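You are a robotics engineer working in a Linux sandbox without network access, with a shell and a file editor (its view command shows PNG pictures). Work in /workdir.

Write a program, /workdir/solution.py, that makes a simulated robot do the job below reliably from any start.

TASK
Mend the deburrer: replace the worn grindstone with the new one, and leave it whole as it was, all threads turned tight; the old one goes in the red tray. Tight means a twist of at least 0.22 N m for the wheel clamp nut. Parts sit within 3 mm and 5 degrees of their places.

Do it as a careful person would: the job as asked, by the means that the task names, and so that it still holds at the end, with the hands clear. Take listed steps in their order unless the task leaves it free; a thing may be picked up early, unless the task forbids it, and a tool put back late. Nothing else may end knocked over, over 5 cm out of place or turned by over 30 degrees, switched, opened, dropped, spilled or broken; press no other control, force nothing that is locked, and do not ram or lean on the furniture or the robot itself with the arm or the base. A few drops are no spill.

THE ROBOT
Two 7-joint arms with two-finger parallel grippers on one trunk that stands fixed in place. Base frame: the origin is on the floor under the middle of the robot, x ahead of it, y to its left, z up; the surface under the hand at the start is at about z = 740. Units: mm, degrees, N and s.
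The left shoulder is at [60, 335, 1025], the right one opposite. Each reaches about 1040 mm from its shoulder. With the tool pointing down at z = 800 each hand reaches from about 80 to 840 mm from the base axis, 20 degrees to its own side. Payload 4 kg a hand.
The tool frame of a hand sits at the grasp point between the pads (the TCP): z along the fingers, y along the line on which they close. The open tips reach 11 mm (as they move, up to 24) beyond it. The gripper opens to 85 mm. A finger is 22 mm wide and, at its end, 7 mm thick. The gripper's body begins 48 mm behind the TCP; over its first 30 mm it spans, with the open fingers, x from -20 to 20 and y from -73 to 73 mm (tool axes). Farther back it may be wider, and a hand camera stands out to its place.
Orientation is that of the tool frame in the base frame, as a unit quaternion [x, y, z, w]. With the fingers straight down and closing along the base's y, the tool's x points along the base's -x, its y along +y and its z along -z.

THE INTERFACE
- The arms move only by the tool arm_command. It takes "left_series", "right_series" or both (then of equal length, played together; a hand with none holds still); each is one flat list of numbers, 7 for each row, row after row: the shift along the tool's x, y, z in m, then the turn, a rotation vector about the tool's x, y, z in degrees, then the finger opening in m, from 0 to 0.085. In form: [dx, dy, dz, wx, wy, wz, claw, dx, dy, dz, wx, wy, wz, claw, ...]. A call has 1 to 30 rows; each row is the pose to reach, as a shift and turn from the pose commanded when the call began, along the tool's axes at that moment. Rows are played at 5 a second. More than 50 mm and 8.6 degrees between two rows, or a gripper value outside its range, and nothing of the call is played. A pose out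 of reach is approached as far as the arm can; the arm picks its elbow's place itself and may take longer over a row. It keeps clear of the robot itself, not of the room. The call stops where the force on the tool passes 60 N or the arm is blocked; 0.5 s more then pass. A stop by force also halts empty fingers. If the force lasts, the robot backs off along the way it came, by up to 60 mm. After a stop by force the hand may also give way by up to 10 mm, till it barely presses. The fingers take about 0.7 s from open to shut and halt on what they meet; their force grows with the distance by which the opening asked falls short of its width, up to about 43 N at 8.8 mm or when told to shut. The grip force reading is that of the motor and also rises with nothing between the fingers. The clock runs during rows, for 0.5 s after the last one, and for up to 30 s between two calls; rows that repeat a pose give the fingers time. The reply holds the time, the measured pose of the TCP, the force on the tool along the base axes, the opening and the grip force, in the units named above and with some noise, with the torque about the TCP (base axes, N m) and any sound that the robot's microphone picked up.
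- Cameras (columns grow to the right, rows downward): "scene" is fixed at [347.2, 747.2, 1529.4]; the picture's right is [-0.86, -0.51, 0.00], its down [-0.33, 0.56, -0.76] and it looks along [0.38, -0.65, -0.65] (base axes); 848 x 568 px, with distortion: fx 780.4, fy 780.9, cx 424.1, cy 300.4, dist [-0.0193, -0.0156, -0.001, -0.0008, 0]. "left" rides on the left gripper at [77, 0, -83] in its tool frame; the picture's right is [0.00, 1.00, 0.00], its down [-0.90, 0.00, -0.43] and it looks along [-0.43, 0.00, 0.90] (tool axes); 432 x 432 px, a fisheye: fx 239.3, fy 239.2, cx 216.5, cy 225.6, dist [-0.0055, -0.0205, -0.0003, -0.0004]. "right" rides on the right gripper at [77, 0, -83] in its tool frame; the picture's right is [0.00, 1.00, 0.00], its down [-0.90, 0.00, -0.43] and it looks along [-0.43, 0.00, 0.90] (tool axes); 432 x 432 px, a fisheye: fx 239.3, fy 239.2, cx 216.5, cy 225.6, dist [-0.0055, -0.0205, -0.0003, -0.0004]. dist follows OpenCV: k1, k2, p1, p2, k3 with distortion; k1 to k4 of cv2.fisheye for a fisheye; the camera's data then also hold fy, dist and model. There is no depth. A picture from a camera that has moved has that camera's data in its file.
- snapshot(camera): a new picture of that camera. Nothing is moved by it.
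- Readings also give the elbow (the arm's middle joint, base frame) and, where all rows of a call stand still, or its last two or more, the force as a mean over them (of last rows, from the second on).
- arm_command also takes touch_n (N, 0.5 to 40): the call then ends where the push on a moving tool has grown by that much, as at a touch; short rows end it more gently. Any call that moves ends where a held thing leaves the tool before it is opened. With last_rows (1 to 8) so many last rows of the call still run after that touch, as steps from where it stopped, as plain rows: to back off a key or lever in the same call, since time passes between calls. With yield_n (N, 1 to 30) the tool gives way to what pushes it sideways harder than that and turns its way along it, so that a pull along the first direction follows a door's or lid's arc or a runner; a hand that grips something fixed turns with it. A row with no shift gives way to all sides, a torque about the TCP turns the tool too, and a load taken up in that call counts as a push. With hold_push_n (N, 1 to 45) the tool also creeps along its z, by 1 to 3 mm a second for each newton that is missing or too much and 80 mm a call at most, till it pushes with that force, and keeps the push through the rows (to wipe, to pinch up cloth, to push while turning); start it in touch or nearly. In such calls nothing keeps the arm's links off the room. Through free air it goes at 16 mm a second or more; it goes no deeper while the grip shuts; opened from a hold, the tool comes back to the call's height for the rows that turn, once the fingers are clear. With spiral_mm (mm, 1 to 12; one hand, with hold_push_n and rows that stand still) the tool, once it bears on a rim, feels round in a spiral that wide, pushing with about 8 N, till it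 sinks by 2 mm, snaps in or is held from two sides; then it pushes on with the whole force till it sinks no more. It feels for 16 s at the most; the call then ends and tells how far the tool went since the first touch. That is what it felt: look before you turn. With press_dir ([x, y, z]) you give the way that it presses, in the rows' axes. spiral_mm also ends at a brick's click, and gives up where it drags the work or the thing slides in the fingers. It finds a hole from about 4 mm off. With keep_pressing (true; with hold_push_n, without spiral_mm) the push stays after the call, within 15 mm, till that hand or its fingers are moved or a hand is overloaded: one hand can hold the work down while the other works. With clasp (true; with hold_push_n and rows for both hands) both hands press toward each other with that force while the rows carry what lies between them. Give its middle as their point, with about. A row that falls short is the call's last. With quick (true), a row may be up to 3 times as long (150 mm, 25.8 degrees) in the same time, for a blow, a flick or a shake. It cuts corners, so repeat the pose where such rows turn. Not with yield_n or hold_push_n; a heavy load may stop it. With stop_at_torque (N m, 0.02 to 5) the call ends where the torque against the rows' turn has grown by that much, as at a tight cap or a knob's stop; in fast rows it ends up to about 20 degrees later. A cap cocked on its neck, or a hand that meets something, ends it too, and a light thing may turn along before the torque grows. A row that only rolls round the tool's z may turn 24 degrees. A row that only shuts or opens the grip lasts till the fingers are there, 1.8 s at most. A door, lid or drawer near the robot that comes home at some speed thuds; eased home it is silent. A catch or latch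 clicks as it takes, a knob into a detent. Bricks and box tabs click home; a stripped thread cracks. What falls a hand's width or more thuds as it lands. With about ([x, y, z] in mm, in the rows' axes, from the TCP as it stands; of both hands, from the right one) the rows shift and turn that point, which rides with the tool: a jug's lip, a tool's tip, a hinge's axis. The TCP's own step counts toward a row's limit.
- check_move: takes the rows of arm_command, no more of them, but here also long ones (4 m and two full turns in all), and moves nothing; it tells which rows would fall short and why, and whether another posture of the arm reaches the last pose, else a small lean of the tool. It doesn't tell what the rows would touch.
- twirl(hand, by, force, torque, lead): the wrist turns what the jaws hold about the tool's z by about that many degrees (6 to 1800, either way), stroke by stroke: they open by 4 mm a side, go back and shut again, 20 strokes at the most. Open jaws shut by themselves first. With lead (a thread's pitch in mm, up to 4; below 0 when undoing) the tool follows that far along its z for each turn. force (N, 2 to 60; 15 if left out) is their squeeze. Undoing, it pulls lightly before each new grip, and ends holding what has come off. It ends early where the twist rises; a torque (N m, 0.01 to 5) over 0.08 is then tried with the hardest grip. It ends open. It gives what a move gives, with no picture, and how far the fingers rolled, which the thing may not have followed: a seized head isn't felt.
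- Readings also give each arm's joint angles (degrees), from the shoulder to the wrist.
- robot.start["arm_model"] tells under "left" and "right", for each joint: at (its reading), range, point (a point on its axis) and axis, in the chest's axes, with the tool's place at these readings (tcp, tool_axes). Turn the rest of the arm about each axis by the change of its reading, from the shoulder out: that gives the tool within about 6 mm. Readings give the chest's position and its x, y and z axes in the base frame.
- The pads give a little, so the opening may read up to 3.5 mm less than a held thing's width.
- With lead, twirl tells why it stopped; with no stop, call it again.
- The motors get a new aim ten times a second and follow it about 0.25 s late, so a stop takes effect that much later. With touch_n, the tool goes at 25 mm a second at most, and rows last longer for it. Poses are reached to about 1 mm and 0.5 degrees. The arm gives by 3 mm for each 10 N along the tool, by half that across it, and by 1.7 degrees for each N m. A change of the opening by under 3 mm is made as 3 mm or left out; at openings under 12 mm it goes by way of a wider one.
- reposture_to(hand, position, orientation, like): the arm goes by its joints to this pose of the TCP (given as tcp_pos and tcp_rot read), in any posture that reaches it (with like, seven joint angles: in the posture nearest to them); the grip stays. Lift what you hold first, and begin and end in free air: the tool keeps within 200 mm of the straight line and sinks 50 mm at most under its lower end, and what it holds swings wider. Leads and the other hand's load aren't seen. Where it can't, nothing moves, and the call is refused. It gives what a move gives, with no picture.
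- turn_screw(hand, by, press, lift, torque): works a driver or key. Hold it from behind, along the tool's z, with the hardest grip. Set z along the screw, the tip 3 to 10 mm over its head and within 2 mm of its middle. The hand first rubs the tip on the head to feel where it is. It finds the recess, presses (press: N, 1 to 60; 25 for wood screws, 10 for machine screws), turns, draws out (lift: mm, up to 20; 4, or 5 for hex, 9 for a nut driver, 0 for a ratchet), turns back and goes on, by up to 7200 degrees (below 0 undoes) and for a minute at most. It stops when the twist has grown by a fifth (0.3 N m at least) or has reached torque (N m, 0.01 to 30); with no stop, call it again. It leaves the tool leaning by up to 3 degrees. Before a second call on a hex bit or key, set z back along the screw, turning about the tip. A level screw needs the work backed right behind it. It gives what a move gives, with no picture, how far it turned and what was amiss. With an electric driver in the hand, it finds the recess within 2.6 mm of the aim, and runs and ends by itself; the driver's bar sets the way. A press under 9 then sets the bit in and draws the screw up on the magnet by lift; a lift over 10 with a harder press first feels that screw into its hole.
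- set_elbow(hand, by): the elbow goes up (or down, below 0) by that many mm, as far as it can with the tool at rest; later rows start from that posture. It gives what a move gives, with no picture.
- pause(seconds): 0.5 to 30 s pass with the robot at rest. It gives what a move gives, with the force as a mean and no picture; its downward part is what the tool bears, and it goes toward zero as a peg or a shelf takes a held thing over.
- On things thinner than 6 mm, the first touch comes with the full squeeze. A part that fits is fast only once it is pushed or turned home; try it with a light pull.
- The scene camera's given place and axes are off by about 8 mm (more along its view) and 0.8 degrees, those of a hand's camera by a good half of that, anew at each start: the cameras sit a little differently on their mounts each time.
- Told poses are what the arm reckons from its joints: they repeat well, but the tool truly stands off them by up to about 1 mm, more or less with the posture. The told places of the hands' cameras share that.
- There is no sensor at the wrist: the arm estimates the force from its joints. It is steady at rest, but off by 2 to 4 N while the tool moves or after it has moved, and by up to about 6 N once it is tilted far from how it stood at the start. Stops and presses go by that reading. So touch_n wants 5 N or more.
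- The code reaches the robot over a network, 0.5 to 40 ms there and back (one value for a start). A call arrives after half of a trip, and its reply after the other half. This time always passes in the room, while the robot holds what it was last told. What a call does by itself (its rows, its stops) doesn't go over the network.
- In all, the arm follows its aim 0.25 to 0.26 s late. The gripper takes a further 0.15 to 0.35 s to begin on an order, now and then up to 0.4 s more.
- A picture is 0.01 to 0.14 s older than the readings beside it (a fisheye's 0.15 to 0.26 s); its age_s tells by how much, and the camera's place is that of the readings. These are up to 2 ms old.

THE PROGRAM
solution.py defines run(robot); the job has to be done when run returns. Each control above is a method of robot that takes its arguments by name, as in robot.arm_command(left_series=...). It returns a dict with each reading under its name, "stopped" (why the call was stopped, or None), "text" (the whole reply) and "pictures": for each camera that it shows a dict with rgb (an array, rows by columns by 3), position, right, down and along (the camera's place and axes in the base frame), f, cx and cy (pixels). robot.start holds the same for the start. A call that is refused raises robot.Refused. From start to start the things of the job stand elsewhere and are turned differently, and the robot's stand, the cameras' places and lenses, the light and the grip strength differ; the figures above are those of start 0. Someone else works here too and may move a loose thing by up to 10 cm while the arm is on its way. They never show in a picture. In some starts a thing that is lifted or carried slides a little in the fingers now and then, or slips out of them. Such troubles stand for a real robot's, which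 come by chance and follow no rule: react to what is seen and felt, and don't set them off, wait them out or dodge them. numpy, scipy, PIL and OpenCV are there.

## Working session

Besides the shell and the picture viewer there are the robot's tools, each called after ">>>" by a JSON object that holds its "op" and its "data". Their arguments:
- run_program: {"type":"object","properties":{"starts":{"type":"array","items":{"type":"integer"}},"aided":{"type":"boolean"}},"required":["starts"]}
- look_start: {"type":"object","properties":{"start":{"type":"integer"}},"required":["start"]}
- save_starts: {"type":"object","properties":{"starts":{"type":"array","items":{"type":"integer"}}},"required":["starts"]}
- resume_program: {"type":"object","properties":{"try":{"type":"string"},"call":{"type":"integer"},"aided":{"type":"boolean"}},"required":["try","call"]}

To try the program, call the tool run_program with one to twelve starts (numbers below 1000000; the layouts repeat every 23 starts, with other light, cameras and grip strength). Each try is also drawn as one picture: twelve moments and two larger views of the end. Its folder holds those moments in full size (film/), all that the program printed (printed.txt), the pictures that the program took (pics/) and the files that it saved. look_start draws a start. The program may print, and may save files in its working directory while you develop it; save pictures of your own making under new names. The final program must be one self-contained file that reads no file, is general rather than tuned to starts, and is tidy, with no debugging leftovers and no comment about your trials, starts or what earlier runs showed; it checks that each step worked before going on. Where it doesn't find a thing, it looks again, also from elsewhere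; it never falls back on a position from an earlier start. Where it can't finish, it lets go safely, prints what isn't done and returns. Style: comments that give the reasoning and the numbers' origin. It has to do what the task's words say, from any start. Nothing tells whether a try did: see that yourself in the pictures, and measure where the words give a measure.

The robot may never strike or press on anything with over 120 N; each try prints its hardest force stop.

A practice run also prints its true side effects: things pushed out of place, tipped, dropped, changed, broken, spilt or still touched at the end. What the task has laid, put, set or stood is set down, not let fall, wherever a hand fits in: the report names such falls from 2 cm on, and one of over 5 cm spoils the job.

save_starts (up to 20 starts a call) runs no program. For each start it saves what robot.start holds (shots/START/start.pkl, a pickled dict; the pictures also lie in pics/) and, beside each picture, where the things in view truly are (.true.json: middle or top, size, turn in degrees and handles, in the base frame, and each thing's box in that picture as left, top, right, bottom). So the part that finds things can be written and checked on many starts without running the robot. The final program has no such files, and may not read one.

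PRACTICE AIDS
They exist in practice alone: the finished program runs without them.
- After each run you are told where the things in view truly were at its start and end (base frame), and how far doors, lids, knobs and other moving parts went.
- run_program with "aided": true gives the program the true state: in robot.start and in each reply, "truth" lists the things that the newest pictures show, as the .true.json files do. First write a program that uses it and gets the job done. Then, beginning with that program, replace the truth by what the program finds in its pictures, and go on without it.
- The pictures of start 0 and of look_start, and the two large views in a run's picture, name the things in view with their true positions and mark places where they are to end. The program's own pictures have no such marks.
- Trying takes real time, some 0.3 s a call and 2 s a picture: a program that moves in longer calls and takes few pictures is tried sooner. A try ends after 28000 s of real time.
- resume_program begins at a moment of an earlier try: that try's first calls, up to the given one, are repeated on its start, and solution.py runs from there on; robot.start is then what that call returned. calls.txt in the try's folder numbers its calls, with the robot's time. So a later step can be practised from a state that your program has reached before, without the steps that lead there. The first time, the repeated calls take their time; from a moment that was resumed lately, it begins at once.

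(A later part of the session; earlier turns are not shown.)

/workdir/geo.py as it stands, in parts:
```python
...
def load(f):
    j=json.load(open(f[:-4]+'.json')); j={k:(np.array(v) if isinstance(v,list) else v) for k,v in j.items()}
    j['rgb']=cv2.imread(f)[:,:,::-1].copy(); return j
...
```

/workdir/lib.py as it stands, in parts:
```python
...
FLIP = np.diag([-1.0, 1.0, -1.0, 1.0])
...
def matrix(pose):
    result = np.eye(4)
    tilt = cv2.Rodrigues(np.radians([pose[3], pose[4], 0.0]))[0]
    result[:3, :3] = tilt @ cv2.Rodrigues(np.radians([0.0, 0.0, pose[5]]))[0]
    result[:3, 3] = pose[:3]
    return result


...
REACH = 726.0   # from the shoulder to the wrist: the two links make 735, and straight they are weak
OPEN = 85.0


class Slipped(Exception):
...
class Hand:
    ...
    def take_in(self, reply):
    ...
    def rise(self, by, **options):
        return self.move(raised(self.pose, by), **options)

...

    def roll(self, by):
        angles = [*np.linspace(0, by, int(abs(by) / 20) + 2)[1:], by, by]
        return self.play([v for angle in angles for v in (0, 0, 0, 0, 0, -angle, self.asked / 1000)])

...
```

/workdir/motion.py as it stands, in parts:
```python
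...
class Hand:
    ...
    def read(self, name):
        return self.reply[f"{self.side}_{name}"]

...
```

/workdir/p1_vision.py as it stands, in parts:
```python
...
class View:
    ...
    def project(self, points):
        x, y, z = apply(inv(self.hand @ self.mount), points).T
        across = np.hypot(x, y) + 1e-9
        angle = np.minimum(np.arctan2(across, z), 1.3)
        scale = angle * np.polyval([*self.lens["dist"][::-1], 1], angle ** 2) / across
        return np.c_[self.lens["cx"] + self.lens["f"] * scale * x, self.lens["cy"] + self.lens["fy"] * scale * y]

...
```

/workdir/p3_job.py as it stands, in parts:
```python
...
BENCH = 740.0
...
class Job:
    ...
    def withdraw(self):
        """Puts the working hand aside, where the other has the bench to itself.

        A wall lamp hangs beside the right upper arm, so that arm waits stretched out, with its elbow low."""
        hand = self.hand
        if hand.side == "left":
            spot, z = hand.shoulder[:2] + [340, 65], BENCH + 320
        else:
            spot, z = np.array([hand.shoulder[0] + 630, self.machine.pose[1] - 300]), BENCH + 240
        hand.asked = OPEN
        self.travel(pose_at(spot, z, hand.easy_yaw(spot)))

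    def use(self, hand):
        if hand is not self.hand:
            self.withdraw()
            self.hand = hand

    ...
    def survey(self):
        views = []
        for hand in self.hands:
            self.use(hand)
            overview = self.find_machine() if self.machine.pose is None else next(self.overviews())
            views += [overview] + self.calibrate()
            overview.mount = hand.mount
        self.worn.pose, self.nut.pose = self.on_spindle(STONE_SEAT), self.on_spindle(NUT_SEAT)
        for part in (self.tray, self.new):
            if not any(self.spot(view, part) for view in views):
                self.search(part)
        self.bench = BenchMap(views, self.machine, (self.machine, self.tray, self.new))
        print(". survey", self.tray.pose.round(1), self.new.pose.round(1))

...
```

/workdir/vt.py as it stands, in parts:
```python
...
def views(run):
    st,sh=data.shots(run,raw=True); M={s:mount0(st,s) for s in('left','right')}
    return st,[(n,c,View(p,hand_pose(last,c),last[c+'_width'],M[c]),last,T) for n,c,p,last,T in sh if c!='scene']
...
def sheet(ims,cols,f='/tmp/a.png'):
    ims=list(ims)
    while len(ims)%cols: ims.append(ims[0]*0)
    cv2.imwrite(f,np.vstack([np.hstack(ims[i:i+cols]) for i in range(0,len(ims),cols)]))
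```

```bash
cd /workdir && cat lg.sh dev_tail.py build.sh vt.py replay.py; ./lg.sh 018_start38 48 66 hood 330
```

```text
#!/bin/bash
# lg.sh run from to pattern-of-truth [width]
awk -v a=$2 -v b=$3 '{ if ($1 ~ /^[0-9]+$/) n=$1; if (n>=a && n<=b) print }' runs/$1/log.txt | python3 -c "
import sys,re
pat=sys.argv[1]; last=None
for l in sys.stdin:
    h,_,t=l.rstrip().partition('|')
    h=re.sub(r\"'stops so far: \d+',? ?\",'',h).replace('[]','').replace(', ',',').replace('arm_c ','')
    h=re.sub(r'; the commanded pose.*','',h); h=re.sub(r' j7=\S+','',h).replace('the force on the tool changed by as much as was asked','touch')
    t=' '.join(m.group(0).replace(', ',',') for m in re.finditer(r'[a-z][a-z ]+\[[^\]]*\]y-?\d+t\d+',t) if re.search(pat,m.group(0)))
    if t==last or not t: t=''
    else: last=t
    if ' snap ' in h and not t: continue
    print(re.sub(' +',' ',h[:${5:-260}]),'|'+t if t else '')
" "$4"


# ---- development wrapper: logs every call
import pickle as _pickle
class _Proxy:
    def __init__(s, robot):
        s._r = robot; s.start = robot.start; s.Refused = robot.Refused; s.log = []; s.n = 0; s.lines = []
    def __getattr__(s, name):
        f = getattr(s._r, name)
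        def g(**kw):
            rep = f(**kw); s.n += 1
            side = kw.get('hand') or kw.get('camera') or ('left' if 'left_series' in kw else 'right' if 'right_series' in kw else None)
            s.log.append((s.n, name, kw, {k: v for k, v in rep.items() if k not in ('text',)}))
            tr = ' '.join(f"{t['name'][:12]}{[round(x) for x in t['centre']]}y{t['yaw']:.0f}t{t['tilt']}" for t in rep.get('truth', []) if 'centre' in t and 'leaflet' not in t['name'])
            if side in ('left', 'right') and name != 'check_move' and side + '_tcp_pos' in rep:
                T = np.eye(4); T[:3, :3] = Rotation.from_quat(rep[side + '_tcp_rot']).as_matrix(); e = pose_of(T @ FLIP)[3:]
                opt = {k: v for k, v in kw.items() if 'series' not in k and k not in ('hand', 'camera')}
                extra = [l for l in rep['text'].split('\n') if not l.startswith(('left_', 'right_', 'chest', 'clock', 'right joints', 'left joints', 'taken'))]
                s.lines.append(f"{s.n} {rep['clock']} {name[:5]} {side[0]} {rep[side+'_tcp_pos']} {np.round(e,1).tolist()} F{rep[side+'_force']} w{rep[side+'_width']} e{[round(x) for x in rep[side+'_elbow']]} j7={rep[side+'_joint angles'][6]} {opt or ''} {extra or ''} | {tr}")
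            elif name == 'snapshot':
                s.lines.append(f"{s.n} snap {side} | " + tr)
            return rep
        return g
_run = run
def run(robot):
    p = _Proxy(robot)
    import builtins
    np.set_printoptions(suppress=True, linewidth=200)
    def _print(*a):
        s = ' '.join(map(str, a)); p.lines.append('>> ' + s); builtins.print(p.n, s) if not s.startswith('.') else None
    globals()['print'] = _print
    try:
        _run(p)
    finally:
        open('log.txt', 'w').write('\n'.join(p.lines) + '\n')
        _pickle.dump((p.start, p.log), open('log.pkl', 'wb'))
#!/bin/bash
cd /workdir; cat p1_vision.py p2_hand.py p3_job.py > lib.py
if [ "$1" = dev ]; then cat lib.py dev_tail.py > solution.py; else grep -v 'print(f\?"\. ' lib.py > solution.py; fi
python3 -c "import ast;ast.parse(open('solution.py').read())"; wc -l solution.py
from p1_vision import *
import pickle, data, time
def hand_pose(rep, side):
    T=np.eye(4); T[:3,:3]=Rotation.from_quat(rep[side+'_tcp_rot']).as_matrix(); T[:3,3]=rep[side+'_tcp_pos']
    return pose_of(T@FLIP)
def mount0(st, side):
    p=st['pictures'][side]; C=np.eye(4); C[:3,:3]=np.array([p['right'],p['down'],p['along']]).T; C[:3,3]=p['position']
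    return inv(matrix(hand_pose(st,side)))@C
def views(run):
    st,sh=data.shots(run,raw=True); M={s:mount0(st,s) for s in('left','right')}
    return st,[(n,c,View(p,hand_pose(last,c),last[c+'_width'],M[c]),last,T) for n,c,p,last,T in sh if c!='scene']
def draw(view,parts,others=(),scale=2):
    im=cv2.resize((255*(view.lens['rgb']/255)**.7).astype(np.uint8)[:,:,::-1],None,fx=scale,fy=scale,interpolation=cv2.INTER_CUBIC)
    for part in parts:
        P=apply(matrix(part.pose),part.edges[:,:3]); ok=view.shows(P)
        for b in (*parts,*others): ok&=~b.hides(P,view.eye)
        for q in view.project(P)[ok]: cv2.circle(im,tuple(np.round((q+.5)*scale-.5).astype(int)),1,(0,255,0),-1)
    return im
def sheet(ims,cols,f='/tmp/a.png'):
    ims=list(ims)
    while len(ims)%cols: ims.append(ims[0]*0)
    cv2.imwrite(f,np.vstack([np.hstack(ims[i:i+cols]) for i in range(0,len(ims),cols)]))
import pickle,numpy as np,types,sys
NAMES={'hood':'wheel hood','nut':'wheel clamp nut','worn stone':'worn grindstone','new stone':'grindstone','tray':'red tray'}
class End(Exception): pass
class Fake:
    class Refused(Exception): pass
    def __init__(s,run):
        s.start,s.log=pickle.load(open(f'runs/{run}/log.pkl','rb')); s.n=0; s.truth={}
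        s.txt={int(l.split()[0]):l for l in open(f'runs/{run}/log.txt') if l.split() and l.split()[0].isdigit()}
    def __getattr__(s,name):
        def g(**kw):
            if s.n>=len(s.log) or s.log[s.n][1]!=name: raise End
            rep=dict(s.log[s.n][3]); s.n+=1; rep['text']=s.txt.get(s.n,'')
            s.truth.update({t['name']:t for t in rep.get('truth',[]) if 'centre' in t})
            return rep
        return g
def replay(run,hook):
    src=open(f'runs/{run}/solution.py').read().split('# ---- development wrapper')[0]
    m=types.ModuleType('m'); exec(src,m.__dict__); m.print=lambda *a:None
    r=Fake(run); hook(m,r)
    try: m.run(r)
    except End: print(run,'diverged at',r.n)
48 58.4 l [654.7,62.7,944.0] [0.1,-16.4,0.6] F[0.7,-1.1,0.0] w85.1 e[445,348,1193] ['left hand out of reach,approached as far as the arm can: row 2 (row 2: joint 1 at its end (1 is at the shoulder); short by 3.0 mm and 5.0 degrees)']  |wheel hood[655,60,853]y-90t0
>> . machine 0.78 [0.24 0.09 0. 0. 0. 0.06] 
>> . on spindle hood 0.68 810.1 
51 60.7 l [654.8,62.8,943.9] [-0.1,-16.1,0.6] F[0.7,-1.0,0.3] w46.4 e[443,348,1199] ['left hand out of reach,approached as far as the arm can: row 1 (row 1: joint 1 at its end (1 is at the shoulder); short by 3.0 mm and 5.0 degrees)']  
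52 61.5 l [655.1,64.2,942.1] [-0.1,-16.0,0.6] F[1.0,-0.8,0.8] w46.4 e[445,350,1193] {'touch_n': 15} ['left hand out of reach,approached as far as the arm can: row 1 (row 1: joint 1 at its end (1 is at the shoulder); short by 4.0 mm and 1.0 degrees)']  
>> . machine 0.81 [ 0.05 -0.04 0. 0. 0. -0.07] 
>> . on spindle hood 0.66 809.8 
55 63.3 l [655.6,64.1,941.7] [-0.3,-15.6,0.7] F[1.1,-0.2,0.7] w46.4 e[444,349,1197] ['left hand out of reach,approached as far as the arm can: row 1 (row 1: joint 1 at its end (1 is at the shoulder); short by 13.0 mm and 5.0 degrees)']  
56 65.2 l [655.6,64.1,941.8] [-0.4,-15.6,0.6] F[1.1,-0.3,0.8] w0.0 e[444,349,1197]  
57 67.1 l [655.6,64.1,941.8] [-0.4,-15.6,0.6] F[1.0,-0.3,0.7] w45.6 e[444,349,1197]  
>> The hood slipped; looking for it. 
58 68.1 l [655.6,64.2,943.9] [-0.4,-15.6,0.6] F[0.9,0.8,0.3] w85.1 e[442,349,1202] ['left hand out of reach,approached as far as the arm can: row 2 (row 2: joint 1 at its end (1 is at the shoulder); short by 3.0 mm and 5.0 degrees)']  
>> . machine 0.82 [ 0.12 -0.02 0. 0. 0. 0.03] 
>> . on spindle hood 0.66 809.8 
61 70.4 l [655.1,64.1,944.1] [-0.5,-15.2,0.6] F[-0.1,0.3,0.8] w85.1 e[442,349,1201] ['left hand out of reach,approached as far as the arm can: row 2 (row 2: joint 1 at its end (1 is at the shoulder); short by 2.0 mm and 5.0 degrees)']  
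>> . machine 0.82 [-0. 0.39 0. 0. 0. 0.02] 
>> . on spindle hood 0.68 809.9 
64 72.7 l [654.7,65.1,944.5] [-0.4,-15.2,0.6] F[0.1,-0.7,1.1] w46.4 e[442,350,1201] ['left hand out of reach,approached as far as the arm can: row 1 (row 1: joint 1 at its end (1 is at the shoulder); short by 3.0 mm and 5.0 degrees)']  
65 73.4 l [655.6,65.5,942.9] [-0.6,-14.7,0.6] F[-0.3,-0.7,1.7] w46.4 e[445,350,1193] {'touch_n': 15} ['left hand out of reach,approached as far as the arm can: row 1 (row 1: joint 1 at its end (1 is at the shoulder); short by 4.0 mm and 1.0 degrees)']  
```

```bash
cd /workdir && python3 - <<'E'
import pickle,numpy as np
for run in ('018_start38','018_start47'):
    st,log=pickle.load(open(f'runs/{run}/log.pkl','rb'))
    if run.endswith('38'):
        for s in ('left','right'):
            m=st['arm_model'][s]
            print(s,{k:v for k,v in m.items() if k!='joints'})
            for j in m.get('joints',[]): print(j)
    print(run, st['left_joint angles'], st['left_tcp_pos'])
    for n,name,kw,rep in log[:50]:
        if 'left_series' in kw: print(n,rep['left_tcp_pos'],rep['left_joint angles'],rep['left_elbow'])
E
grep -c "out of reach" runs/01[38]_*/log.txt | tr '\n' ' '
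```

```text
left {'at': [129.7, -27.43, 80.09, 87.46, 27.18, 96.79, 132.67], 'range': [[-175.0, 175.0], [-126.0, 126.0], [-175.0, 175.0], [2.0, 145.0], [-175.0, 175.0], [-117.0, 117.0], [-175.0, 175.0]], 'point': [[60.0, 330.0, -128.4], [64.1, 326.6, 0.0], [130.9, 397.1, 186.7], [188.5, 468.1, 376.3], [324.3, 312.3, 403.9], [395.4, 234.8, 416.5], [395.3, 234.6, 249.1]], 'axis': [[0.0, 0.0, -1.0], [0.7694, -0.6387, 0.0], [0.2943, 0.3545, 0.8876], [0.6908, 0.5629, -0.4538], [0.6729, -0.7302, 0.1186], [0.7354, 0.6776, -0.0003], [0.0, -0.0005, -1.0]], 'slides': [False, False, False, False, False, False, False], 'tcp': [395.3, 234.5, 107.0], 'tool_axes': [[-1.0, 0.0003, 0.0], [0.0003, 1.0, -0.0005], [0.0, -0.0005, -1.0]]}
right {'at': [-1.5, 12.82, -29.18, 88.76, 6.33, 80.09, 151.88], 'range': [[-175.0, 175.0], [-126.0, 126.0], [-175.0, 175.0], [2.0, 145.0], [-175.0, 175.0], [-117.0, 117.0], [-175.0, 175.0]], 'point': [[60.0, -330.0, -128.4], [59.9, -335.4, 0.0], [106.4, -343.0, 205.1], [150.1, -338.6, 411.0], [328.2, -236.0, 375.7], [420.1, -186.6, 357.4], [420.0, -186.6, 189.9]], 'axis': [[0.0, 0.0, 1.0], [0.0262, 0.9997, 0.0], [-0.2218, 0.0058, -0.9751], [-0.4524, 0.8852, 0.1082], [-0.8684, -0.4649, 0.1726], [-0.472, 0.8816, -0.0004], [0.0003, 0.0006, 1.0]], 'slides': [False, False, False, False, False, False, False], 'tcp': [420.0, -186.7, 47.9], 'tool_axes': [[-1.0, -0.0007, 0.0003], [-0.0007, 1.0, -0.0006], [-0.0003, -0.0006, -1.0]]}
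018_start38 [129.7, -27.4, 80.1, 87.5, 27.2, 96.8, 132.7] [395.2, 234.6, 1131.8]
1 [400.3, 399.9, 1059.8] [102.6, -31.0, 82.2, 99.5, 30.7, 85.9, 120.0] [117.0, 534.1, 1389.0]
27 [570.7, 89.0, 1032.9] [175.5, -58.4, 89.8, 58.6, 62.2, 105.9, 120.6] [415.1, 346.1, 1251.1]
30 [573.1, 89.0, 1033.2] [175.3, -58.5, 89.7, 58.5, 62.3, 105.6, 120.9] [415.1, 348.1, 1249.9]
33 [580.4, 88.4, 1026.2] [175.2, -60.7, 86.5, 58.8, 66.0, 106.2, 113.0] [424.0, 348.8, 1236.0]
36 [584.7, 87.9, 1022.8] [175.4, -59.6, 90.2, 58.1, 63.7, 104.3, 106.1] [419.1, 347.1, 1242.9]
39 [595.6, 90.9, 1015.2] [175.2, -61.2, 88.9, 57.3, 65.8, 104.3, 106.0] [425.0, 348.9, 1233.0]
42 [654.6, 60.0, 934.3] [174.7, -65.5, 94.1, 74.6, 83.9, 85.7, 110.6] [440.1, 352.9, 1205.0]
45 [654.4, 61.3, 934.6] [175.1, -65.2, 95.2, 71.6, 80.7, 86.1, 113.5] [439.1, 350.1, 1206.9]
48 [654.7, 62.7, 944.0] [175.5, -67.2, 90.2, 69.6, 83.6, 90.9, 114.1] [444.8, 348.0, 1193.0]
018_start47 [141.3, -38.1, 95.2, 87.6, 38.0, 88.7, 134.2] [482.6, 250.7, 1046.9]
1 [400.4, 400.1, 1060.4] [102.0, -28.9, 84.2, 99.3, 28.8, 84.7, 122.7] [111.9, 521.1, 1396.3]
27 [571.2, 88.9, 1032.7] [175.2, -58.0, 90.5, 59.1, 61.6, 105.0, 120.9] [412.9, 348.1, 1253.0]
30 [571.9, 88.3, 1032.9] [175.3, -58.0, 90.7, 58.9, 61.7, 105.1, 121.0] [413.1, 347.0, 1253.2]
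33 [574.4, 88.4, 1031.3] [175.5, -58.1, 91.0, 58.5, 61.7, 104.9, 119.8] [413.9, 346.2, 1253.0]
36 [576.9, 88.3, 1029.3] [175.3, -59.7, 87.8, 58.8, 64.6, 106.0, 114.9] [420.1, 348.1, 1242.9]
39 [579.0, 87.5, 1028.7] [175.4, -57.4, 93.6, 58.0, 59.7, 103.1, 116.7] [411.1, 346.0, 1257.1]
42 [584.2, 83.9, 1022.5] [175.4, -56.5, 96.1, 59.2, 58.9, 100.1, 117.4] [407.0, 346.0, 1261.9]
45 [586.3, 83.1, 1020.4] [175.6, -56.8, 96.3, 58.9, 59.1, 100.0, 117.6] [408.9, 345.0, 1260.0]
48 [586.8, 83.4, 1020.0] [175.4, -57.9, 94.1, 58.9, 61.0, 101.1, 116.9] [413.0, 345.9, 1254.1]
runs/013_start24/log.txt:0 runs/013_start27/log.txt:0 runs/013_start28/log.txt:0 runs/013_start29/log.txt:0 runs/013_start3/log.txt:0 runs/013_start30/log.txt:0 runs/013_start31/log.txt:0 runs/013_start33/log.txt:0 runs/013_start34/log.txt:0 runs/013_start35/log.txt:0 runs/013_start36/log.txt:0 runs/013_start37/log.txt:0 runs/018_start34/log.txt:0 runs/018_start38/log.txt:46 runs/018_start39/log.txt:0 runs/018_start40/log.txt:0 runs/018_start41/log.txt:0 runs/018_start42/log.txt:0 runs/018_start46/log.txt:0 runs/018_start47/log.txt:47 runs/018_start48/log.txt:0 runs/018_start49/log.txt:0 runs/018_start50/log.txt:0 runs/018_start51/log.txt:0 
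```

```bash
cd /workdir && python3 - <<'E'
import pickle,numpy as np,glob
rows=[]
for f in glob.glob('shots/*/start.pkl'):
    st=pickle.load(open(f,'rb')); rows.append((int(f.split('/')[1]),st))
for f in glob.glob('runs/01[38]_*/log.pkl'):
    st,log=pickle.load(open(f,'rb')); n=int(f.split('start')[1].split('/')[0]); 
    if n>23: rows.append((n,{k:v for k,v in st.items() if k!='pictures'}))
for n,st in sorted(rows,key=lambda r:(r[0]%23,r[0])):
    print(n%23,n,[round(x) for x in st['left_joint angles']],[round(x) for x in st['left_tcp_pos']],[round(x) for x in st['right_joint angles']],[round(x) for x in st['right_tcp_pos']])
E
```

```text
0 0 [-2, 15, -35, 80, 8, 88, 148] [428, 169, 1112] [-1, 21, -41, 86, 14, 78, 140] [439, -135, 1047]
0 46 [2, 7, -17, 83, 2, 90, 161] [402, 224, 1135] [-1, 18, -38, 80, 11, 86, 144] [436, -146, 1094]
1 1 [-36, 26, -85, 86, 26, 91, 133] [408, 212, 1107] [-1, 19, -39, 82, 12, 83, 142] [437, -143, 1076]
1 24 [8, 12, -18, 77, 4, 92, 154] [422, 181, 1141] [-28, 18, -64, 90, 16, 82, 143] [412, -205, 1079]
1 47 [141, -38, 95, 88, 38, 89, 134] [483, 251, 1047] [-11, 18, -46, 89, 13, 79, 144] [425, -174, 1060]
2 2 [28, 13, -16, 75, 4, 93, 137] [369, 71, 1140] [-43, 27, -73, 87, 26, 85, 149] [454, -296, 1070]
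2 48 [18, 21, -20, 67, 7, 94, 143] [449, 98, 1130] [-39, 34, -80, 84, 33, 89, 140] [470, -275, 1069]
3 3 [-3, 6, -21, 89, 2, 86, 162] [396, 234, 1112] [-2, 15, -35, 76, 8, 92, 148] [428, -168, 1132]
3 49 [0, 17, -15, 82, 4, 81, 165] [483, 250, 1069] [5, 18, -32, 75, 10, 90, 144] [440, -134, 1114]
4 4 [1, 16, -33, 76, 9, 90, 147] [432, 156, 1122] [-14, 25, -44, 79, 18, 82, 150] [497, -219, 1058]
4 27 [-12, 18, -51, 78, 14, 91, 143] [428, 169, 1122] [-20, 20, -59, 86, 17, 83, 140] [424, -180, 1078]
4 50 [1, 15, -32, 75, 8, 92, 148] [430, 162, 1135] [-7, 16, -41, 85, 11, 82, 146] [427, -172, 1080]
5 5 [0, 15, -32, 86, 8, 81, 148] [428, 169, 1075] [-36, 20, -76, 84, 19, 91, 141] [406, -217, 1119]
5 28 [-6, 13, -36, 82, 8, 88, 150] [422, 184, 1113] [-4, 14, -36, 76, 8, 92, 149] [424, -177, 1136]
5 51 [-17, 25, -46, 82, 18, 80, 150] [492, 229, 1047] [-10, 19, -49, 82, 14, 85, 142] [430, -163, 1092]
6 6 [-21, 21, -43, 87, 14, 77, 157] [475, 263, 1042] [-13, 26, -44, 78, 18, 82, 149] [501, -210, 1055]
6 29 [-22, 29, -57, 81, 24, 83, 145] [494, 227, 1050] [4, 19, -34, 78, 10, 86, 143] [440, -134, 1094]
7 7 [-10, 14, -42, 76, 9, 94, 149] [419, 188, 1146] [5, 17, -31, 71, 9, 94, 146] [437, -144, 1142]
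7 30 [-5, 20, -24, 83, 8, 79, 161] [487, 241, 1054] [-28, 30, -67, 79, 28, 88, 143] [487, -240, 1073]
8 8 [2, 19, -36, 75, 11, 90, 143] [439, 137, 1116] [-40, 33, -80, 85, 33, 88, 141] [466, -279, 1066]
8 31 [12, 19, -24, 76, 8, 86, 144] [445, 117, 1093] [-40, 34, -81, 84, 33, 90, 140] [467, -278, 1070]
9 9 [1, 20, -38, 78, 12, 87, 142] [441, 134, 1097] [-33, 26, -63, 86, 23, 82, 149] [471, -270, 1054]
10 10 [-3, 8, -24, 84, 3, 89, 159] [405, 218, 1126] [6, 20, -32, 79, 10, 84, 143] [442, -127, 1083]
10 33 [-1, 14, -30, 88, 7, 80, 150] [424, 178, 1072] [-15, 18, -52, 84, 14, 84, 143] [425, -176, 1087]
11 11 [-22, 10, -48, 83, 8, 90, 154] [404, 219, 1131] [13, 20, -25, 75, 8, 87, 143] [446, -111, 1098]
11 34 [-2, 9, -25, 89, 4, 83, 157] [409, 211, 1091] [6, 19, -33, 77, 10, 87, 143] [442, -128, 1096]
11 34 [-2, 9, -25, 89, 4, 83, 157] [409, 211, 1091] [6, 19, -33, 77, 10, 87, 143] [442, -128, 1096]
12 12 [26, 24, -13, 63, 5, 94, 142] [455, 63, 1124] [-38, 27, -69, 86, 25, 84, 149] [464, -283, 1066]
12 35 [1, 22, -40, 83, 14, 80, 139] [442, 126, 1053] [-47, 32, -82, 89, 31, 86, 144] [450, -304, 1060]
13 13 [4, 19, -34, 76, 10, 89, 143] [440, 134, 1110] [-49, 32, -83, 92, 32, 85, 144] [444, -313, 1052]
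13 36 [27, 18, -20, 88, 6, 76, 132] [373, 49, 1042] [-36, 20, -74, 90, 20, 84, 141] [406, -216, 1084]
14 14 [-2, 9, -25, 79, 4, 93, 158] [408, 212, 1147] [-24, 11, -52, 81, 9, 92, 153] [403, -220, 1142]
14 37 [8, 17, -27, 75, 7, 90, 147] [437, 143, 1123] [-22, 30, -59, 82, 26, 82, 143] [494, -225, 1041]
15 15 [-21, 14, -53, 83, 12, 88, 148] [413, 201, 1114] [-5, 17, -40, 82, 11, 86, 145] [430, -162, 1096]
15 38 [130, -27, 80, 88, 27, 97, 133] [395, 235, 1132] [-2, 13, -29, 89, 6, 80, 152] [420, -187, 1073]
16 16 [12, 24, -29, 81, 12, 79, 139] [450, 93, 1042] [-44, 32, -79, 90, 32, 84, 143] [456, -295, 1046]
16 39 [7, 22, -32, 83, 12, 78, 140] [445, 114, 1045] [-5, 14, -36, 76, 8, 93, 150] [422, -182, 1144]
17 17 [5, 17, -30, 82, 8, 83, 146] [437, 144, 1081] [-30, 11, -57, 81, 9, 93, 154] [399, -229, 1148]
17 40 [-20, 21, -62, 83, 19, 87, 138] [426, 175, 1093] [-49, 21, -87, 90, 21, 89, 141] [389, -245, 1107]
18 18 [-10, 13, -39, 88, 8, 82, 150] [417, 193, 1082] [-3, 16, -39, 76, 10, 91, 146] [430, -161, 1127]
18 41 [0, 14, -31, 78, 7, 90, 150] [427, 170, 1127] [-1, 16, -35, 76, 9, 90, 147] [432, -160, 1125]
19 19 [8, 17, -26, 71, 8, 93, 146] [438, 139, 1137] [-19, 20, -58, 87, 17, 82, 140] [424, -178, 1073]
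19 42 [9, 16, -24, 74, 6, 91, 148] [436, 146, 1128] [-43, 32, -80, 89, 32, 86, 143] [458, -293, 1055]
```

```bash
cd /workdir && python3 - <<'E'
import pickle,numpy as np,glob
for f in sorted(glob.glob('runs/018_*/log.pkl')):
    st,log=pickle.load(open(f,'rb'))
    for s in ('left','right'):
        J=np.array([rep[s+'_joint angles'] for n,name,kw,rep in log if s+'_series' in kw])
        print(f[5:16],s[0],J.min(0).round().astype(int).tolist(),J.max(0).round().astype(int).tolist(), J[0].round().astype(int).tolist())
E
```

```text
018_start34 l [-20, 5, -61, 33, -52, 43, -96] [44, 67, 61, 103, 53, 93, 165] [-20, 6, -10, 98, 1, 76, 154]
018_start34 r [-1, 45, -29, 21, 7, 44, -16] [34, 66, -8, 81, 34, 103, 154] [17, 45, -29, 46, 20, 92, 146]
018_start38 l [103, -68, 82, 57, 31, 86, 106] [176, -31, 95, 100, 84, 106, 121] [103, -31, 82, 100, 31, 86, 120]
018_start38 r [1, 45, -26, 21, 4, 60, -15] [34, 66, -4, 58, 30, 104, 154] [18, 45, -26, 46, 18, 92, 146]
018_start39 l [-26, 6, -65, 46, -52, 38, -92] [61, 66, 63, 111, 55, 92, 157] [-26, 6, -16, 97, 2, 76, 154]
018_start39 r [-26, 33, -68, 42, -54, 48, -83] [61, 61, 69, 119, 66, 96, 147] [16, 45, -32, 46, 22, 92, 144]
018_start40 l [-59, 5, -59, 30, -51, 48, -98] [58, 67, 60, 102, 52, 97, 162] [-55, 10, -51, 97, 8, 77, 147]
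018_start40 r [-21, 47, -65, 38, -52, 49, -89] [52, 64, 64, 110, 58, 101, 140] [9, 51, -59, 46, 42, 98, 135]
018_start41 l [-26, 6, -30, 46, -8, 39, -10] [38, 47, 11, 114, 32, 92, 155] [-24, 6, -14, 98, 1, 76, 155]
018_start41 r [-21, 36, -68, 34, -54, 50, -88] [62, 79, 68, 114, 66, 93, 147] [16, 46, -31, 46, 21, 93, 145]
018_start42 l [-18, 6, -61, 30, -49, 43, -97] [52, 68, 57, 103, 54, 94, 159] [-18, 6, -6, 98, 1, 76, 155]
018_start42 r [-22, 48, -62, 38, -50, 50, -89] [52, 63, 61, 111, 60, 100, 139] [9, 52, -60, 46, 44, 98, 135]
018_start46 l [-14, 5, -59, 23, -57, 30, -102] [54, 69, 71, 110, 53, 98, 162] [-14, 6, -3, 98, 0, 76, 156]
018_start46 r [-6, 46, -33, 19, 7, 57, -16] [30, 65, -7, 70, 35, 105, 153] [16, 46, -33, 46, 23, 93, 144]
018_start47 l [102, -66, 84, 57, 29, 85, 115] [176, -29, 99, 99, 72, 106, 123] [102, -29, 84, 99, 29, 85, 123]
018_start47 r [-7, 47, -39, 18, 13, 62, -17] [29, 65, -15, 62, 41, 104, 153] [14, 47, -39, 46, 27, 94, 142]
018_start48 l [-17, 6, -16, 22, -3, 62, -14] [36, 64, 4, 98, 21, 98, 156] [-14, 6, -2, 98, 0, 77, 156]
018_start48 r [-23, 48, -63, 28, -52, 48, -93] [43, 66, 61, 115, 62, 104, 142] [9, 52, -61, 46, 45, 99, 135]
018_start49 l [-17, 5, -61, 33, -55, 40, -96] [44, 67, 65, 103, 53, 93, 157] [-15, 6, -3, 98, 0, 76, 156]
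018_start49 r [-1, 45, -29, 21, 6, 43, -16] [34, 65, -7, 82, 33, 102, 154] [17, 45, -29, 46, 20, 93, 145]
018_start50 l [-25, 5, -59, 22, -56, 30, -102] [58, 69, 69, 109, 54, 99, 166] [-25, 6, -15, 98, 2, 76, 154]
018_start50 r [-6, 46, -35, 21, 9, 58, -17] [29, 65, -10, 69, 38, 104, 153] [15, 46, -35, 46, 25, 93, 143]
018_start51 l [-48, 7, -42, 21, 4, 36, -19] [32, 67, -21, 98, 45, 100, 152] [-44, 8, -37, 97, 5, 76, 151]
018_start51 r [-17, 38, -65, 21, -52, 50, -98] [44, 67, 60, 100, 54, 104, 150] [13, 47, -41, 46, 29, 94, 141]
```

```bash
cd /workdir && python3 ev.py 013 | grep -v "^   [0-9]*$" | cut -c1-150; ./lg.sh 018_start40 57 66 hood 150;  ./lg.sh 018_start48 152 160 worn 150; ./lg.sh 018_start51 185 193 '^grind' 150
```

```text
013_start24
   253 TILT wheel hood [486.0, 130.0, 818.0] 0->3
   259 TILT wheel hood [651.0, 9.0, 892.0] 4->7
   268 TILT wheel hood [653.0, 9.0, 887.0] 6->3
   271 TILT wheel hood [655.0, 10.0, 886.0] 3->0
013_start27
   61 TILT wheel hood [485.0, 129.0, 818.0] 0->3
   64 TILT wheel hood [488.0, 128.0, 784.0] 3->0
013_start28
013_start29
013_start3
   198 MOVED wheel clamp nut [454.0, 4.0, 750.0](seen 197)->[471.0, -56.0, 750.0] tilt 0 yaw -106.0->-98.0
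013_start30
013_start31
   60 STOP stopped in row 11 (right hand): the held thing left the tool; the commanded pose is now the measured one
   60 MOVED wheel hood [655.0, -40.0, 853.0](seen 59)->[805.0, -35.0, 809.0] tilt 161 yaw -90.0->-81.0
   61 MOVED wheel hood [805.0, -35.0, 809.0](seen 60)->[884.0, -17.0, 774.0] tilt 77 yaw -81.0->-75.0
   The hood slipped; looking for it.
   Stopped: the hood is nowhere to be seen. Not done: take the hood off, take the nut off, put the worn stone in the tray, fit the
013_start33
013_start34
   131 STOP stopped in row 4 (left hand): the held thing left the tool; the commanded pose is now the measured one
   The nut slipped; looking for it.
   Stopped: the hand doesn't get round the nut. Not done: take the nut off, put the worn stone in the tray, fit the new stone, put
013_start35
013_start36
   59 STOP stopped in row 6 (right hand): the held thing left the tool; the commanded pose is now the measured one
   217 MOVED wheel clamp nut [419.0, -2.0, 750.0](seen 216)->[469.0, 36.0, 750.0] tilt 0 yaw -167.0->-173.0
   218 MOVED wheel clamp nut [469.0, 36.0, 750.0](seen 217)->[490.0, 52.0, 750.0] tilt 0 yaw -173.0->-172.0
   The hood slipped; looking for it.
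013_start37
   189 MOVED wheel clamp nut [355.0, -46.0, 750.0](seen 188)->[319.0, -56.0, 750.0] tilt 0 yaw -1.0->7.0
   190 MOVED wheel clamp nut [319.0, -56.0, 750.0](seen 189)->[276.0, -67.0, 750.0] tilt 0 yaw 7.0->26.0
57 snap left  |wheel hood[605,-40,854]y-90t0
>> . in hand hood 0.60 [ 0.1 -0.1 0. 0. 0. -0.2] 
58 81.7 l [605.6,-38.8,966.0] [-0.1,0.3,0.3] F[0.0,0.1,-2.2] w24.1 e[394,190,1240] {'touch_n': 25}  |wheel hood[605,-40,918]y-90t0
>> . in hand hood 0.75 [-0.1 0. 0. 0. 0. 0. ] 
61 87.3 l [437.8,80.9,870.3] [-0.0,0.2,0.5] F[-0.6,0.1,0.7] w0.0 e[335,329,1343] ['stopped in row 18 (left hand): the held thing left the tool |wheel hood[438,79,783]y-90t0
>> The hood slipped; looking for it. 
62 89.2 l [438.1,81.6,949.9] [-0.0,-0.1,-8.7] F[-0.9,-0.9,0.3] w85.1 e[306,346,1366]  
>> . machine 0.26 [-0.05 1.24 0. 0. 0. -0.02] 
>> . on spindle hood 0.23 807.7 
65 92.8 l [439.2,78.9,876.6] [0.1,-0.0,-0.5] F[-0.5,-0.9,-0.3] w85.1 e[333,328,1345]  
152 279.6 r [655.8,-90.6,849.9] [0.2,0.3,-44.5] F[0.0,2.3,-0.5] w78.4 e[436,-308,1213]  |worn grindst[655,-90,834]y-90t0
153 281.5 r [655.9,-90.6,850.1] [0.2,0.3,-44.5] F[-0.2,2.2,-0.6] w53.8 e[435,-308,1214]  
>> . in hand worn stone 0.74 [ 0.2 -0.2 0. 0. 0. 0. ] 
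156 284.3 r [656.1,-90.7,880.1] [0.4,0.2,-44.5] F[-0.4,1.6,0.6] w37.1 e[429,-306,1226] {'touch_n': 25} ['stopped in row 7 (right hand): the held thing 
>> The worn stone slipped; looking for it. 
157 286.8 r [656.4,-90.4,949.4] [-0.0,-0.2,-2.7] F[-0.3,1.1,1.7] w84.6 e[420,-298,1241]  
>> . machine 1.00 [-0.25 1.04 0. 0. 0. -0.13] 
>> . on spindle worn stone 0.94 823.2 
160 290.6 r [655.9,-89.9,894.2] [-0.1,0.0,-44.9] F[-1.2,1.3,0.0] w84.6 e[426,-301,1231]  
185 snap left  |grindstone[591,231,750]y175t0
>> . again new stone [-0.3 -0.3 0. 0. 0. 0. ] 
186 335.6 l [589.1,230.9,765.2] [2.3,-9.9,14.6] F[0.9,1.1,0.6] w55.3 e[375,356,1302]  
>> . in hand new stone 0.94 [-0. 0.2 0. 0. 0. 0. ] 
189 338.4 l [589.4,231.2,789.5] [2.7,-9.5,14.8] F[2.3,1.7,0.9] w0.0 e[365,361,1313] {'touch_n': 25} ['stopped in row 6 (left hand): the held thing lef |grindstone[592,231,750]y177t0
>> The new stone slipped; looking for it. 
190 340.8 l [590.4,231.6,950.2] [0.0,-0.1,13.8] F[2.2,1.2,1.2] w85.0 e[330,388,1343]  
>> . machine 0.79 [-1.61 -2.25 0. 0. 0. 0.01] 
>> . on spindle new stone 0.17 825.5 
193 344.2 l [589.7,230.8,810.8] [2.3,-9.5,14.9] F[2.4,1.6,0.2] w85.0 e[355,367,1323]  
```

```bash
cd /workdir && cp lib.py lib_v2.py && python3 - <<'E'
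import re
p=open('p2_hand.py').read()
p=p.replace('''OPEN = 85.0
''','''OPEN = 85.0
ELBOW_UP = [0, 15, -30, 80, 8, 88, 150]     # joint angles with the hand in front and the elbow over the shoulder
''')
p=p.replace('''    def roll(self, by):''','''    def untwist(self):
        """With the second joint below zero the shoulder is turned half round, and the first soon meets its stop."""
        if self.reply[self.side + "_joint angles"][1] < 0:
            self.rise(max(1120 - self.pose[2], 0))      # the tool may sink 50 mm on the way
            tool = matrix(self.pose) @ FLIP
            self.take_in(self.robot.reposture_to(hand=self.side, position=tool[:3, 3].tolist(), like=ELBOW_UP,
                                                 orientation=Rotation.from_matrix(tool[:3, :3]).as_quat().tolist()))

    def roll(self, by):''')
open('p2_hand.py','w').write(p)
p=open('p3_job.py').read()
p=p.replace("spot, z = hand.shoulder[:2] + [340, 65], BENCH + 320","spot, z = hand.shoulder[:2] + [410, 85], BENCH + 320")
p=p.replace('''        views = []
        for hand in self.hands:
            self.use(hand)
''','''        views = []
        for hand in self.hands:
            hand.untwist()
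        for hand in self.hands:
            self.use(hand)
''')
open('p3_job.py','w').write(p)
E
./build.sh dev
```

```text
1140 solution.py
```

>>> {"op": "run_program", "data": {"starts": [38,47], "aided": true}}

```text
start 38: the program ran to its end; ended at 611 s after 333 calls; force stops 0; side effects: none; picture: runs/019_start38/film.png
truly, at the start (base frame, mm): grindstone middle [678.0, 237.0, 750.0], turned 82.0 degrees; wheel hood middle [655.0, 60.0, 853.0], turned -90.0 degrees; worn grindstone middle [655.0, 60.0, 834.0], turned -90.0 degrees; red tray top [650.0, -180.0, 744.0], turned -90.0 degrees; red tray middle [650.0, -180.0, 755.0], turned -90.0 degrees
truly, at the end (base frame, mm): grindstone middle [655.0, 60.0, 834.0], turned 113.0 degrees; wheel hood middle [655.0, 60.0, 853.0], turned -90.0 degrees; worn grindstone middle [646.0, -180.0, 754.0], turned -75.0 degrees; red tray top [650.0, -180.0, 744.0], turned -90.0 degrees; red tray middle [650.0, -180.0, 755.0], turned -90.0 degrees
333 The deburrer has its new stone and is whole again; the worn stone lies in the tray.

start 47: the program ran to its end; ended at 613 s after 347 calls; force stops 0; side effects: none; picture: runs/019_start47/film.png
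truly, at the start (base frame, mm): grindstone middle [652.0, 229.0, 750.0], turned -43.0 degrees; wheel hood middle [655.0, 10.0, 853.0], turned -90.0 degrees; wheel clamp nut middle [655.0, 10.0, 854.0], turned -90.0 degrees; worn grindstone middle [655.0, 10.0, 834.0], turned -90.0 degrees; red tray top [650.0, -230.0, 744.0], turned -90.0 degrees; red tray middle [650.0, -230.0, 755.0], turned -90.0 degrees
truly, at the end (base frame, mm): grindstone middle [656.0, 10.0, 834.0], turned -10.0 degrees; wheel hood middle [656.0, 10.0, 853.0], turned -90.0 degrees; wheel clamp nut middle [655.0, 10.0, 854.0], turned 76.0 degrees; worn grindstone middle [648.0, -230.0, 754.0], turned -60.0 degrees; red tray top [650.0, -230.0, 744.0], turned -90.0 degrees; red tray middle [650.0, -230.0, 755.0], turned -90.0 degrees
347 The deburrer has its new stone and is whole again; the worn stone lies in the tray.
```

```bash
cd /workdir && python3 ev.py 019; ./lg.sh 019_start38 1 6 xx 200; ./lg.sh 019_start47 1 4 xx 200; grep -c leant runs/01[89]*/log.txt | grep -v ':0'; grep -h -o "\['[a-z][^]]*\]" runs/01[89]*/log.txt | sed 's/[0-9.-]\+/N/g' | cut -c1-140 | sort | uniq -c | sort -rn | head -20
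```

```text
019_start38
   333
019_start47
   347
1 1.0 l [395.2,234.5,1131.8] [-0.0,0.0,0.0] F[0.0,0.1,0.0] w85.1 e[188,468,1401]  
2 7.8 repos l [395.0,234.3,1131.8] [0.2,-0.2,0.2] F[-0.3,-1.1,0.5] w85.1 e[98,339,1444] {'position': [395.2,234.5,1131.8],'like': [0,15,-30,80,8,88,150],'orientation': [0.0,1.0,0.0,0.0]}  
3 10.3 l [470.7,419.6,1058.8] [-0.3,0.5,36.6] F[0.0,-0.1,0.9] w85.1 e[167,381,1428]  
4 12.9 r [589.1,-53.1,1029.9] [-0.2,-0.1,3.2] F[0.0,-1.0,-0.5] w85.1 e[341,-245,1326]  
1 1.4 l [482.4,250.7,1120.4] [0.0,-0.1,0.0] F[1.2,0.5,0.9] w85.2 e[258,464,1372]  
2 8.7 repos l [482.5,250.8,1120.4] [0.2,0.0,0.2] F[0.5,0.1,1.4] w85.2 e[185,352,1426] {'position': [482.4,250.7,1120.4],'like': [0,15,-30,80,8,88,150],'orientation': [0.0,0.999999500000375,6.123230934 
3 11.0 l [470.9,420.4,1059.1] [-0.3,-0.1,36.6] F[0.8,0.2,0.7] w85.2 e[164,382,1429]  
4 13.3 r [589.2,-53.0,1029.8] [0.1,0.0,3.1] F[0.0,1.1,-0.4] w85.2 e[356,-263,1316]  
     93 ['left hand out of reach, approached as far as the arm can: row N (row N: joint N at its end (N is at the shoulder); short by N mm and N deg
     12 ['fingers rolled: N', 'strokes: N', 'stopped: the twist at the wrist rose to the torque asked for']
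      2 ['the left tool went since the first touch: [N, N, N]
      2 ['stopped in row N (left hand): the held thing left the tool; the commanded pose is now the measured one']
      2 ['fingers rolled: N', 'strokes: N']
      1 ['the right tool went since the first touch: [N, N, N]
      1 ['stopped in row N (right hand): the held thing left the tool; the commanded pose is now the measured one']
```

View /workdir/runs/019_start38/film.png

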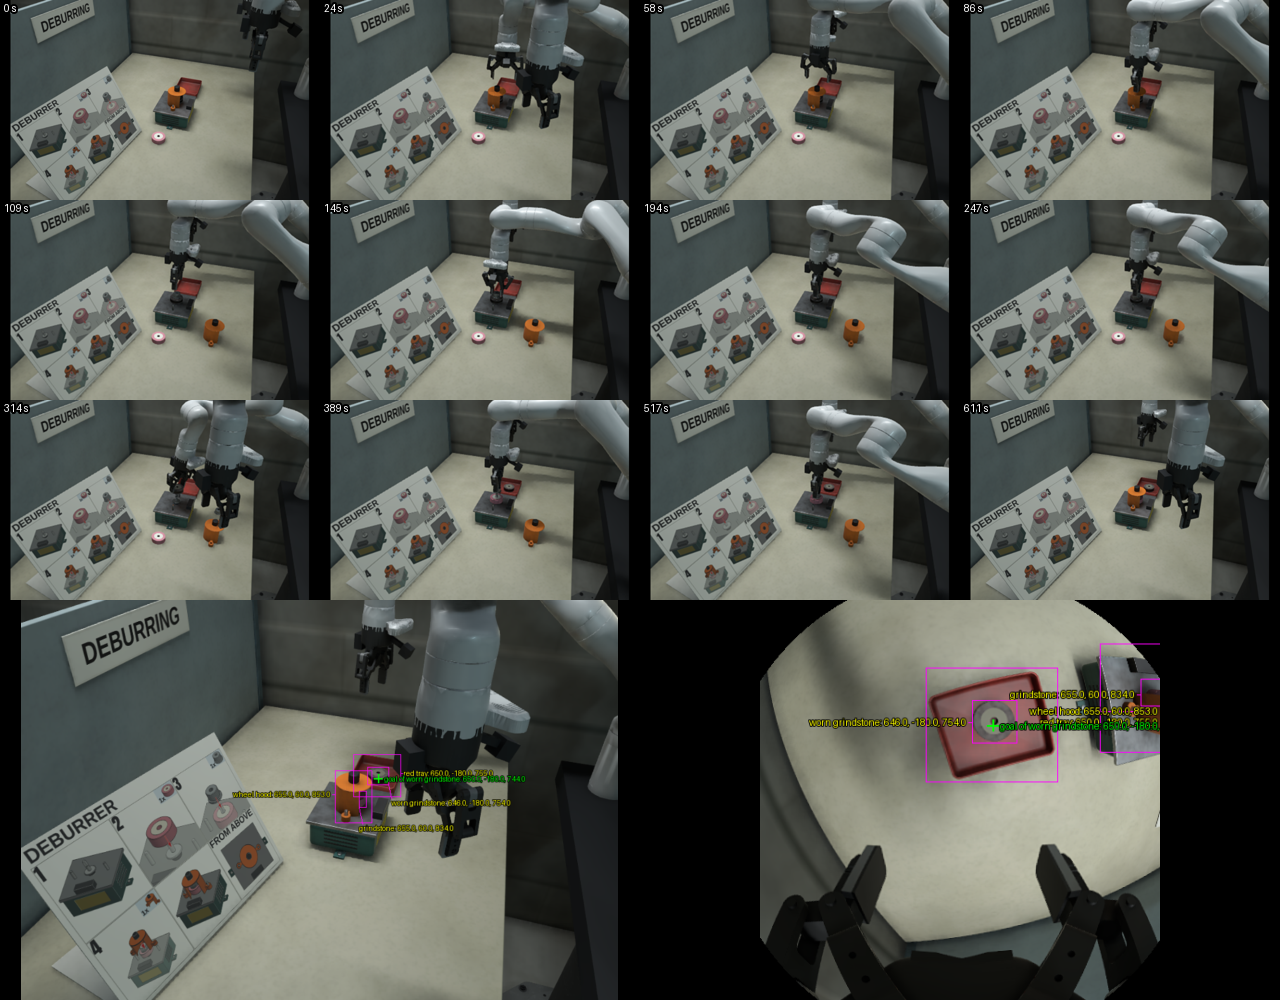

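```bash
cd /workdir && ./lg.sh 018_start49 140 156 'hood|nut' 110 | grep -v '>> \. \(mach\|in hand\)'; ./lg.sh 013_start36 213 224 'nut' 110; ./lg.sh 018_start46 169 178 '^grind' 110| grep -v '>> \. \(mach\|in hand\)'
```

```text
140 254.2 l [522.0,-3.9,835.5] [-0.2,-0.1,63.7] F[-0.3,1.8,0.2] w29.9 e[294,133,1314]  |wheel hood[471,147,783]y-90t0
141 257.5 l [471.2,-28.0,807.0] [0.2,0.1,-15.1] F[1.7,0.9,-0.2] w29.9 e[312,156,1314]  
144 261.6 l [471.5,-27.8,769.0] [0.2,-0.0,-14.9] F[0.1,0.8,2.0] w29.9 e[326,147,1295] {'touch_n': 8} ["stopped 
>> . down nut 0.7 
145 263.3 l [471.5,-27.8,769.0] [0.2,-0.0,-14.9] F[0.4,0.6,1.6] w46.2 e[326,147,1295]  
146 264.8 l [471.3,-27.6,817.1] [0.2,-0.0,-14.9] F[0.3,0.8,-0.7] w52.4 e[310,162,1318]  
>> . again nut [0.3 0.3 0. 0. 0. 0. ] 
>> . done take the nut off 
149 270.5 l [399.2,400.7,1059.4] [-0.1,-0.3,36.0] F[-0.5,0.5,-0.4] w85.3 e[99,339,1444]  |wheel hood[528,98,783]y-89t0
150 273.6 r [652.1,60.4,894.1] [-5.1,-8.9,-29.7] F[0.3,-0.1,-0.5] w85.3 e[377,-128,1215]  
>> . on spindle worn stone 0.91 823.9 
153 276.0 r [654.7,60.9,884.3] [-5.0,-8.8,-30.1] F[-0.9,0.0,0.2] w78.5 e[379,-127,1210]  
154 278.1 r [653.8,59.6,850.2] [-5.1,-8.9,-29.7] F[0.4,-1.6,-0.5] w78.5 e[383,-129,1205] {'touch_n': 15}  
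>> . on spindle worn stone 0.90 824.1 
213 371.2 r [604.9,-89.8,850.0] [0.1,-0.7,-45.0] F[0.5,0.9,0.3] w72.1 e[416,-327,1249]  
214 372.7 r [605.1,-89.8,894.2] [0.1,-0.7,-45.0] F[-0.4,-0.9,0.6] w78.0 e[404,-326,1267]  
>> . machine 0.95 [-0.18 -0.04 0. 0. 0. -0. ] 
>> . on spindle new stone 0.95 823.8 
>> . done fit the new stone 
217 377.3 r [419.6,-0.8,814.0] [0.2,0.1,15.3] F[-0.9,0.5,-0.2] w85.2 e[408,-286,1257]  
>> . again nut [70.8 53.9 0. 0. 0. 0. ] 
220 380.8 r [490.9,52.0,813.9] [-0.1,0.0,-0.2] F[1.3,-0.3,-0.2] w85.2 e[418,-237,1225]  
>> . again nut [-0.1 -0.4 0. 0. 0. 0. ] 
223 383.2 r [490.8,51.8,804.0] [-0.0,0.0,-0.2] F[-0.8,0.4,0.9] w52.0 e[421,-235,1220]  
224 385.6 r [490.2,51.6,768.5] [-0.1,-0.0,0.3] F[-0.3,-0.8,1.6] w52.0 e[428,-230,1203] {'touch_n': 15}  
169 306.9 r [650.5,-229.4,818.2] [-0.1,0.0,-14.8] F[-1.9,-0.4,-2.6] w78.5 e[401,-355,1270]  |grindstone[669,295,750]y14t0
>> . again worn stone [-0.4 0.3 0. 0. 0. 0. ] 
>> . done put the worn stone in the tray 
172 310.3 r [688.7,-290.2,980.6] [0.1,-0.1,-21.0] F[-1.0,1.4,-1.0] w85.3 e[383,-368,1291]  
173 314.1 l [670.6,296.1,810.7] [0.1,0.1,14.9] F[-0.4,2.7,-1.5] w85.3 e[398,317,1275]  |grindstone[706,344,750]y20t0
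>> . again new stone [37. 48.6 0. 0. 0. 0. ] 
176 317.6 l [706.3,344.5,810.4] [-0.1,-0.1,29.9] F[0.2,0.1,-1.3] w85.3 e[418,337,1246]  
>> . again new stone [-0.5 -0.2 0. 0. 0. 0. ] 
```

```bash
cd /workdir && cat data.py && python3 - <<'E'
from vt import *
ims=[]
for run in ('019_start38','018_start40'):
    st,V=views(run)
    for n,c,v,last,T in V:
        h=[t for t in (T.values() if isinstance(T,dict) else T) if t['name']=='wheel hood']
        if not h: continue
        p=np.array(h[0]['centre'],float)
        d=np.linalg.norm(v.eye-p)
        if d<260 and len(ims)<40:
            q=v.project(p[None])[0]
            if 60<q[0]<372 and 60<q[1]<372:
                r=int(239*75/d); im=(255*(v.lens['rgb']/255)**.7).astype(np.uint8)[:,:,::-1]
                crop=cv2.getRectSubPix(np.ascontiguousarray(im),(2*r,2*r),tuple(q.astype(float)))
                crop=cv2.resize(crop,(240,240),interpolation=cv2.INTER_CUBIC); cv2.putText(crop,f'{run[-2:]}:{n}',(2,14),0,.5,(0,255,0))
                ims.append(crop)
print(len(ims)); sheet(ims[::2][:20],5)
E
```

```text
import pickle,numpy as np,os
def fix(p,tcp):
    p=dict(p); r,d,a=(np.array(p[k]) for k in('right','down','along'))
    s,c=np.sin(np.radians(25.5)),np.cos(np.radians(25.5))
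    x=-c*d-s*a; z=-s*d+c*a
    p['position']=np.array(tcp)+77*x-83*z; return p
def shots(run,raw=False):
    """yield (call no, camera, picture dict, last readings, truth dict)"""
    st,log=pickle.load(open(f'runs/{run}/log.pkl','rb')); last=st; out=[]
    for n,name,kw,rep in log:
        if 'left_tcp_pos' in rep: last=rep
        if name=='snapshot':
            c=kw['camera']; p=rep['pictures'][c]
            if c!='scene' and not raw: p=fix(p,last[c+'_tcp_pos'])
            out.append((n,c,p,last,{t['name']:t for t in rep.get('truth',[]) if 'centre' in t}))
    return st,out
40
```

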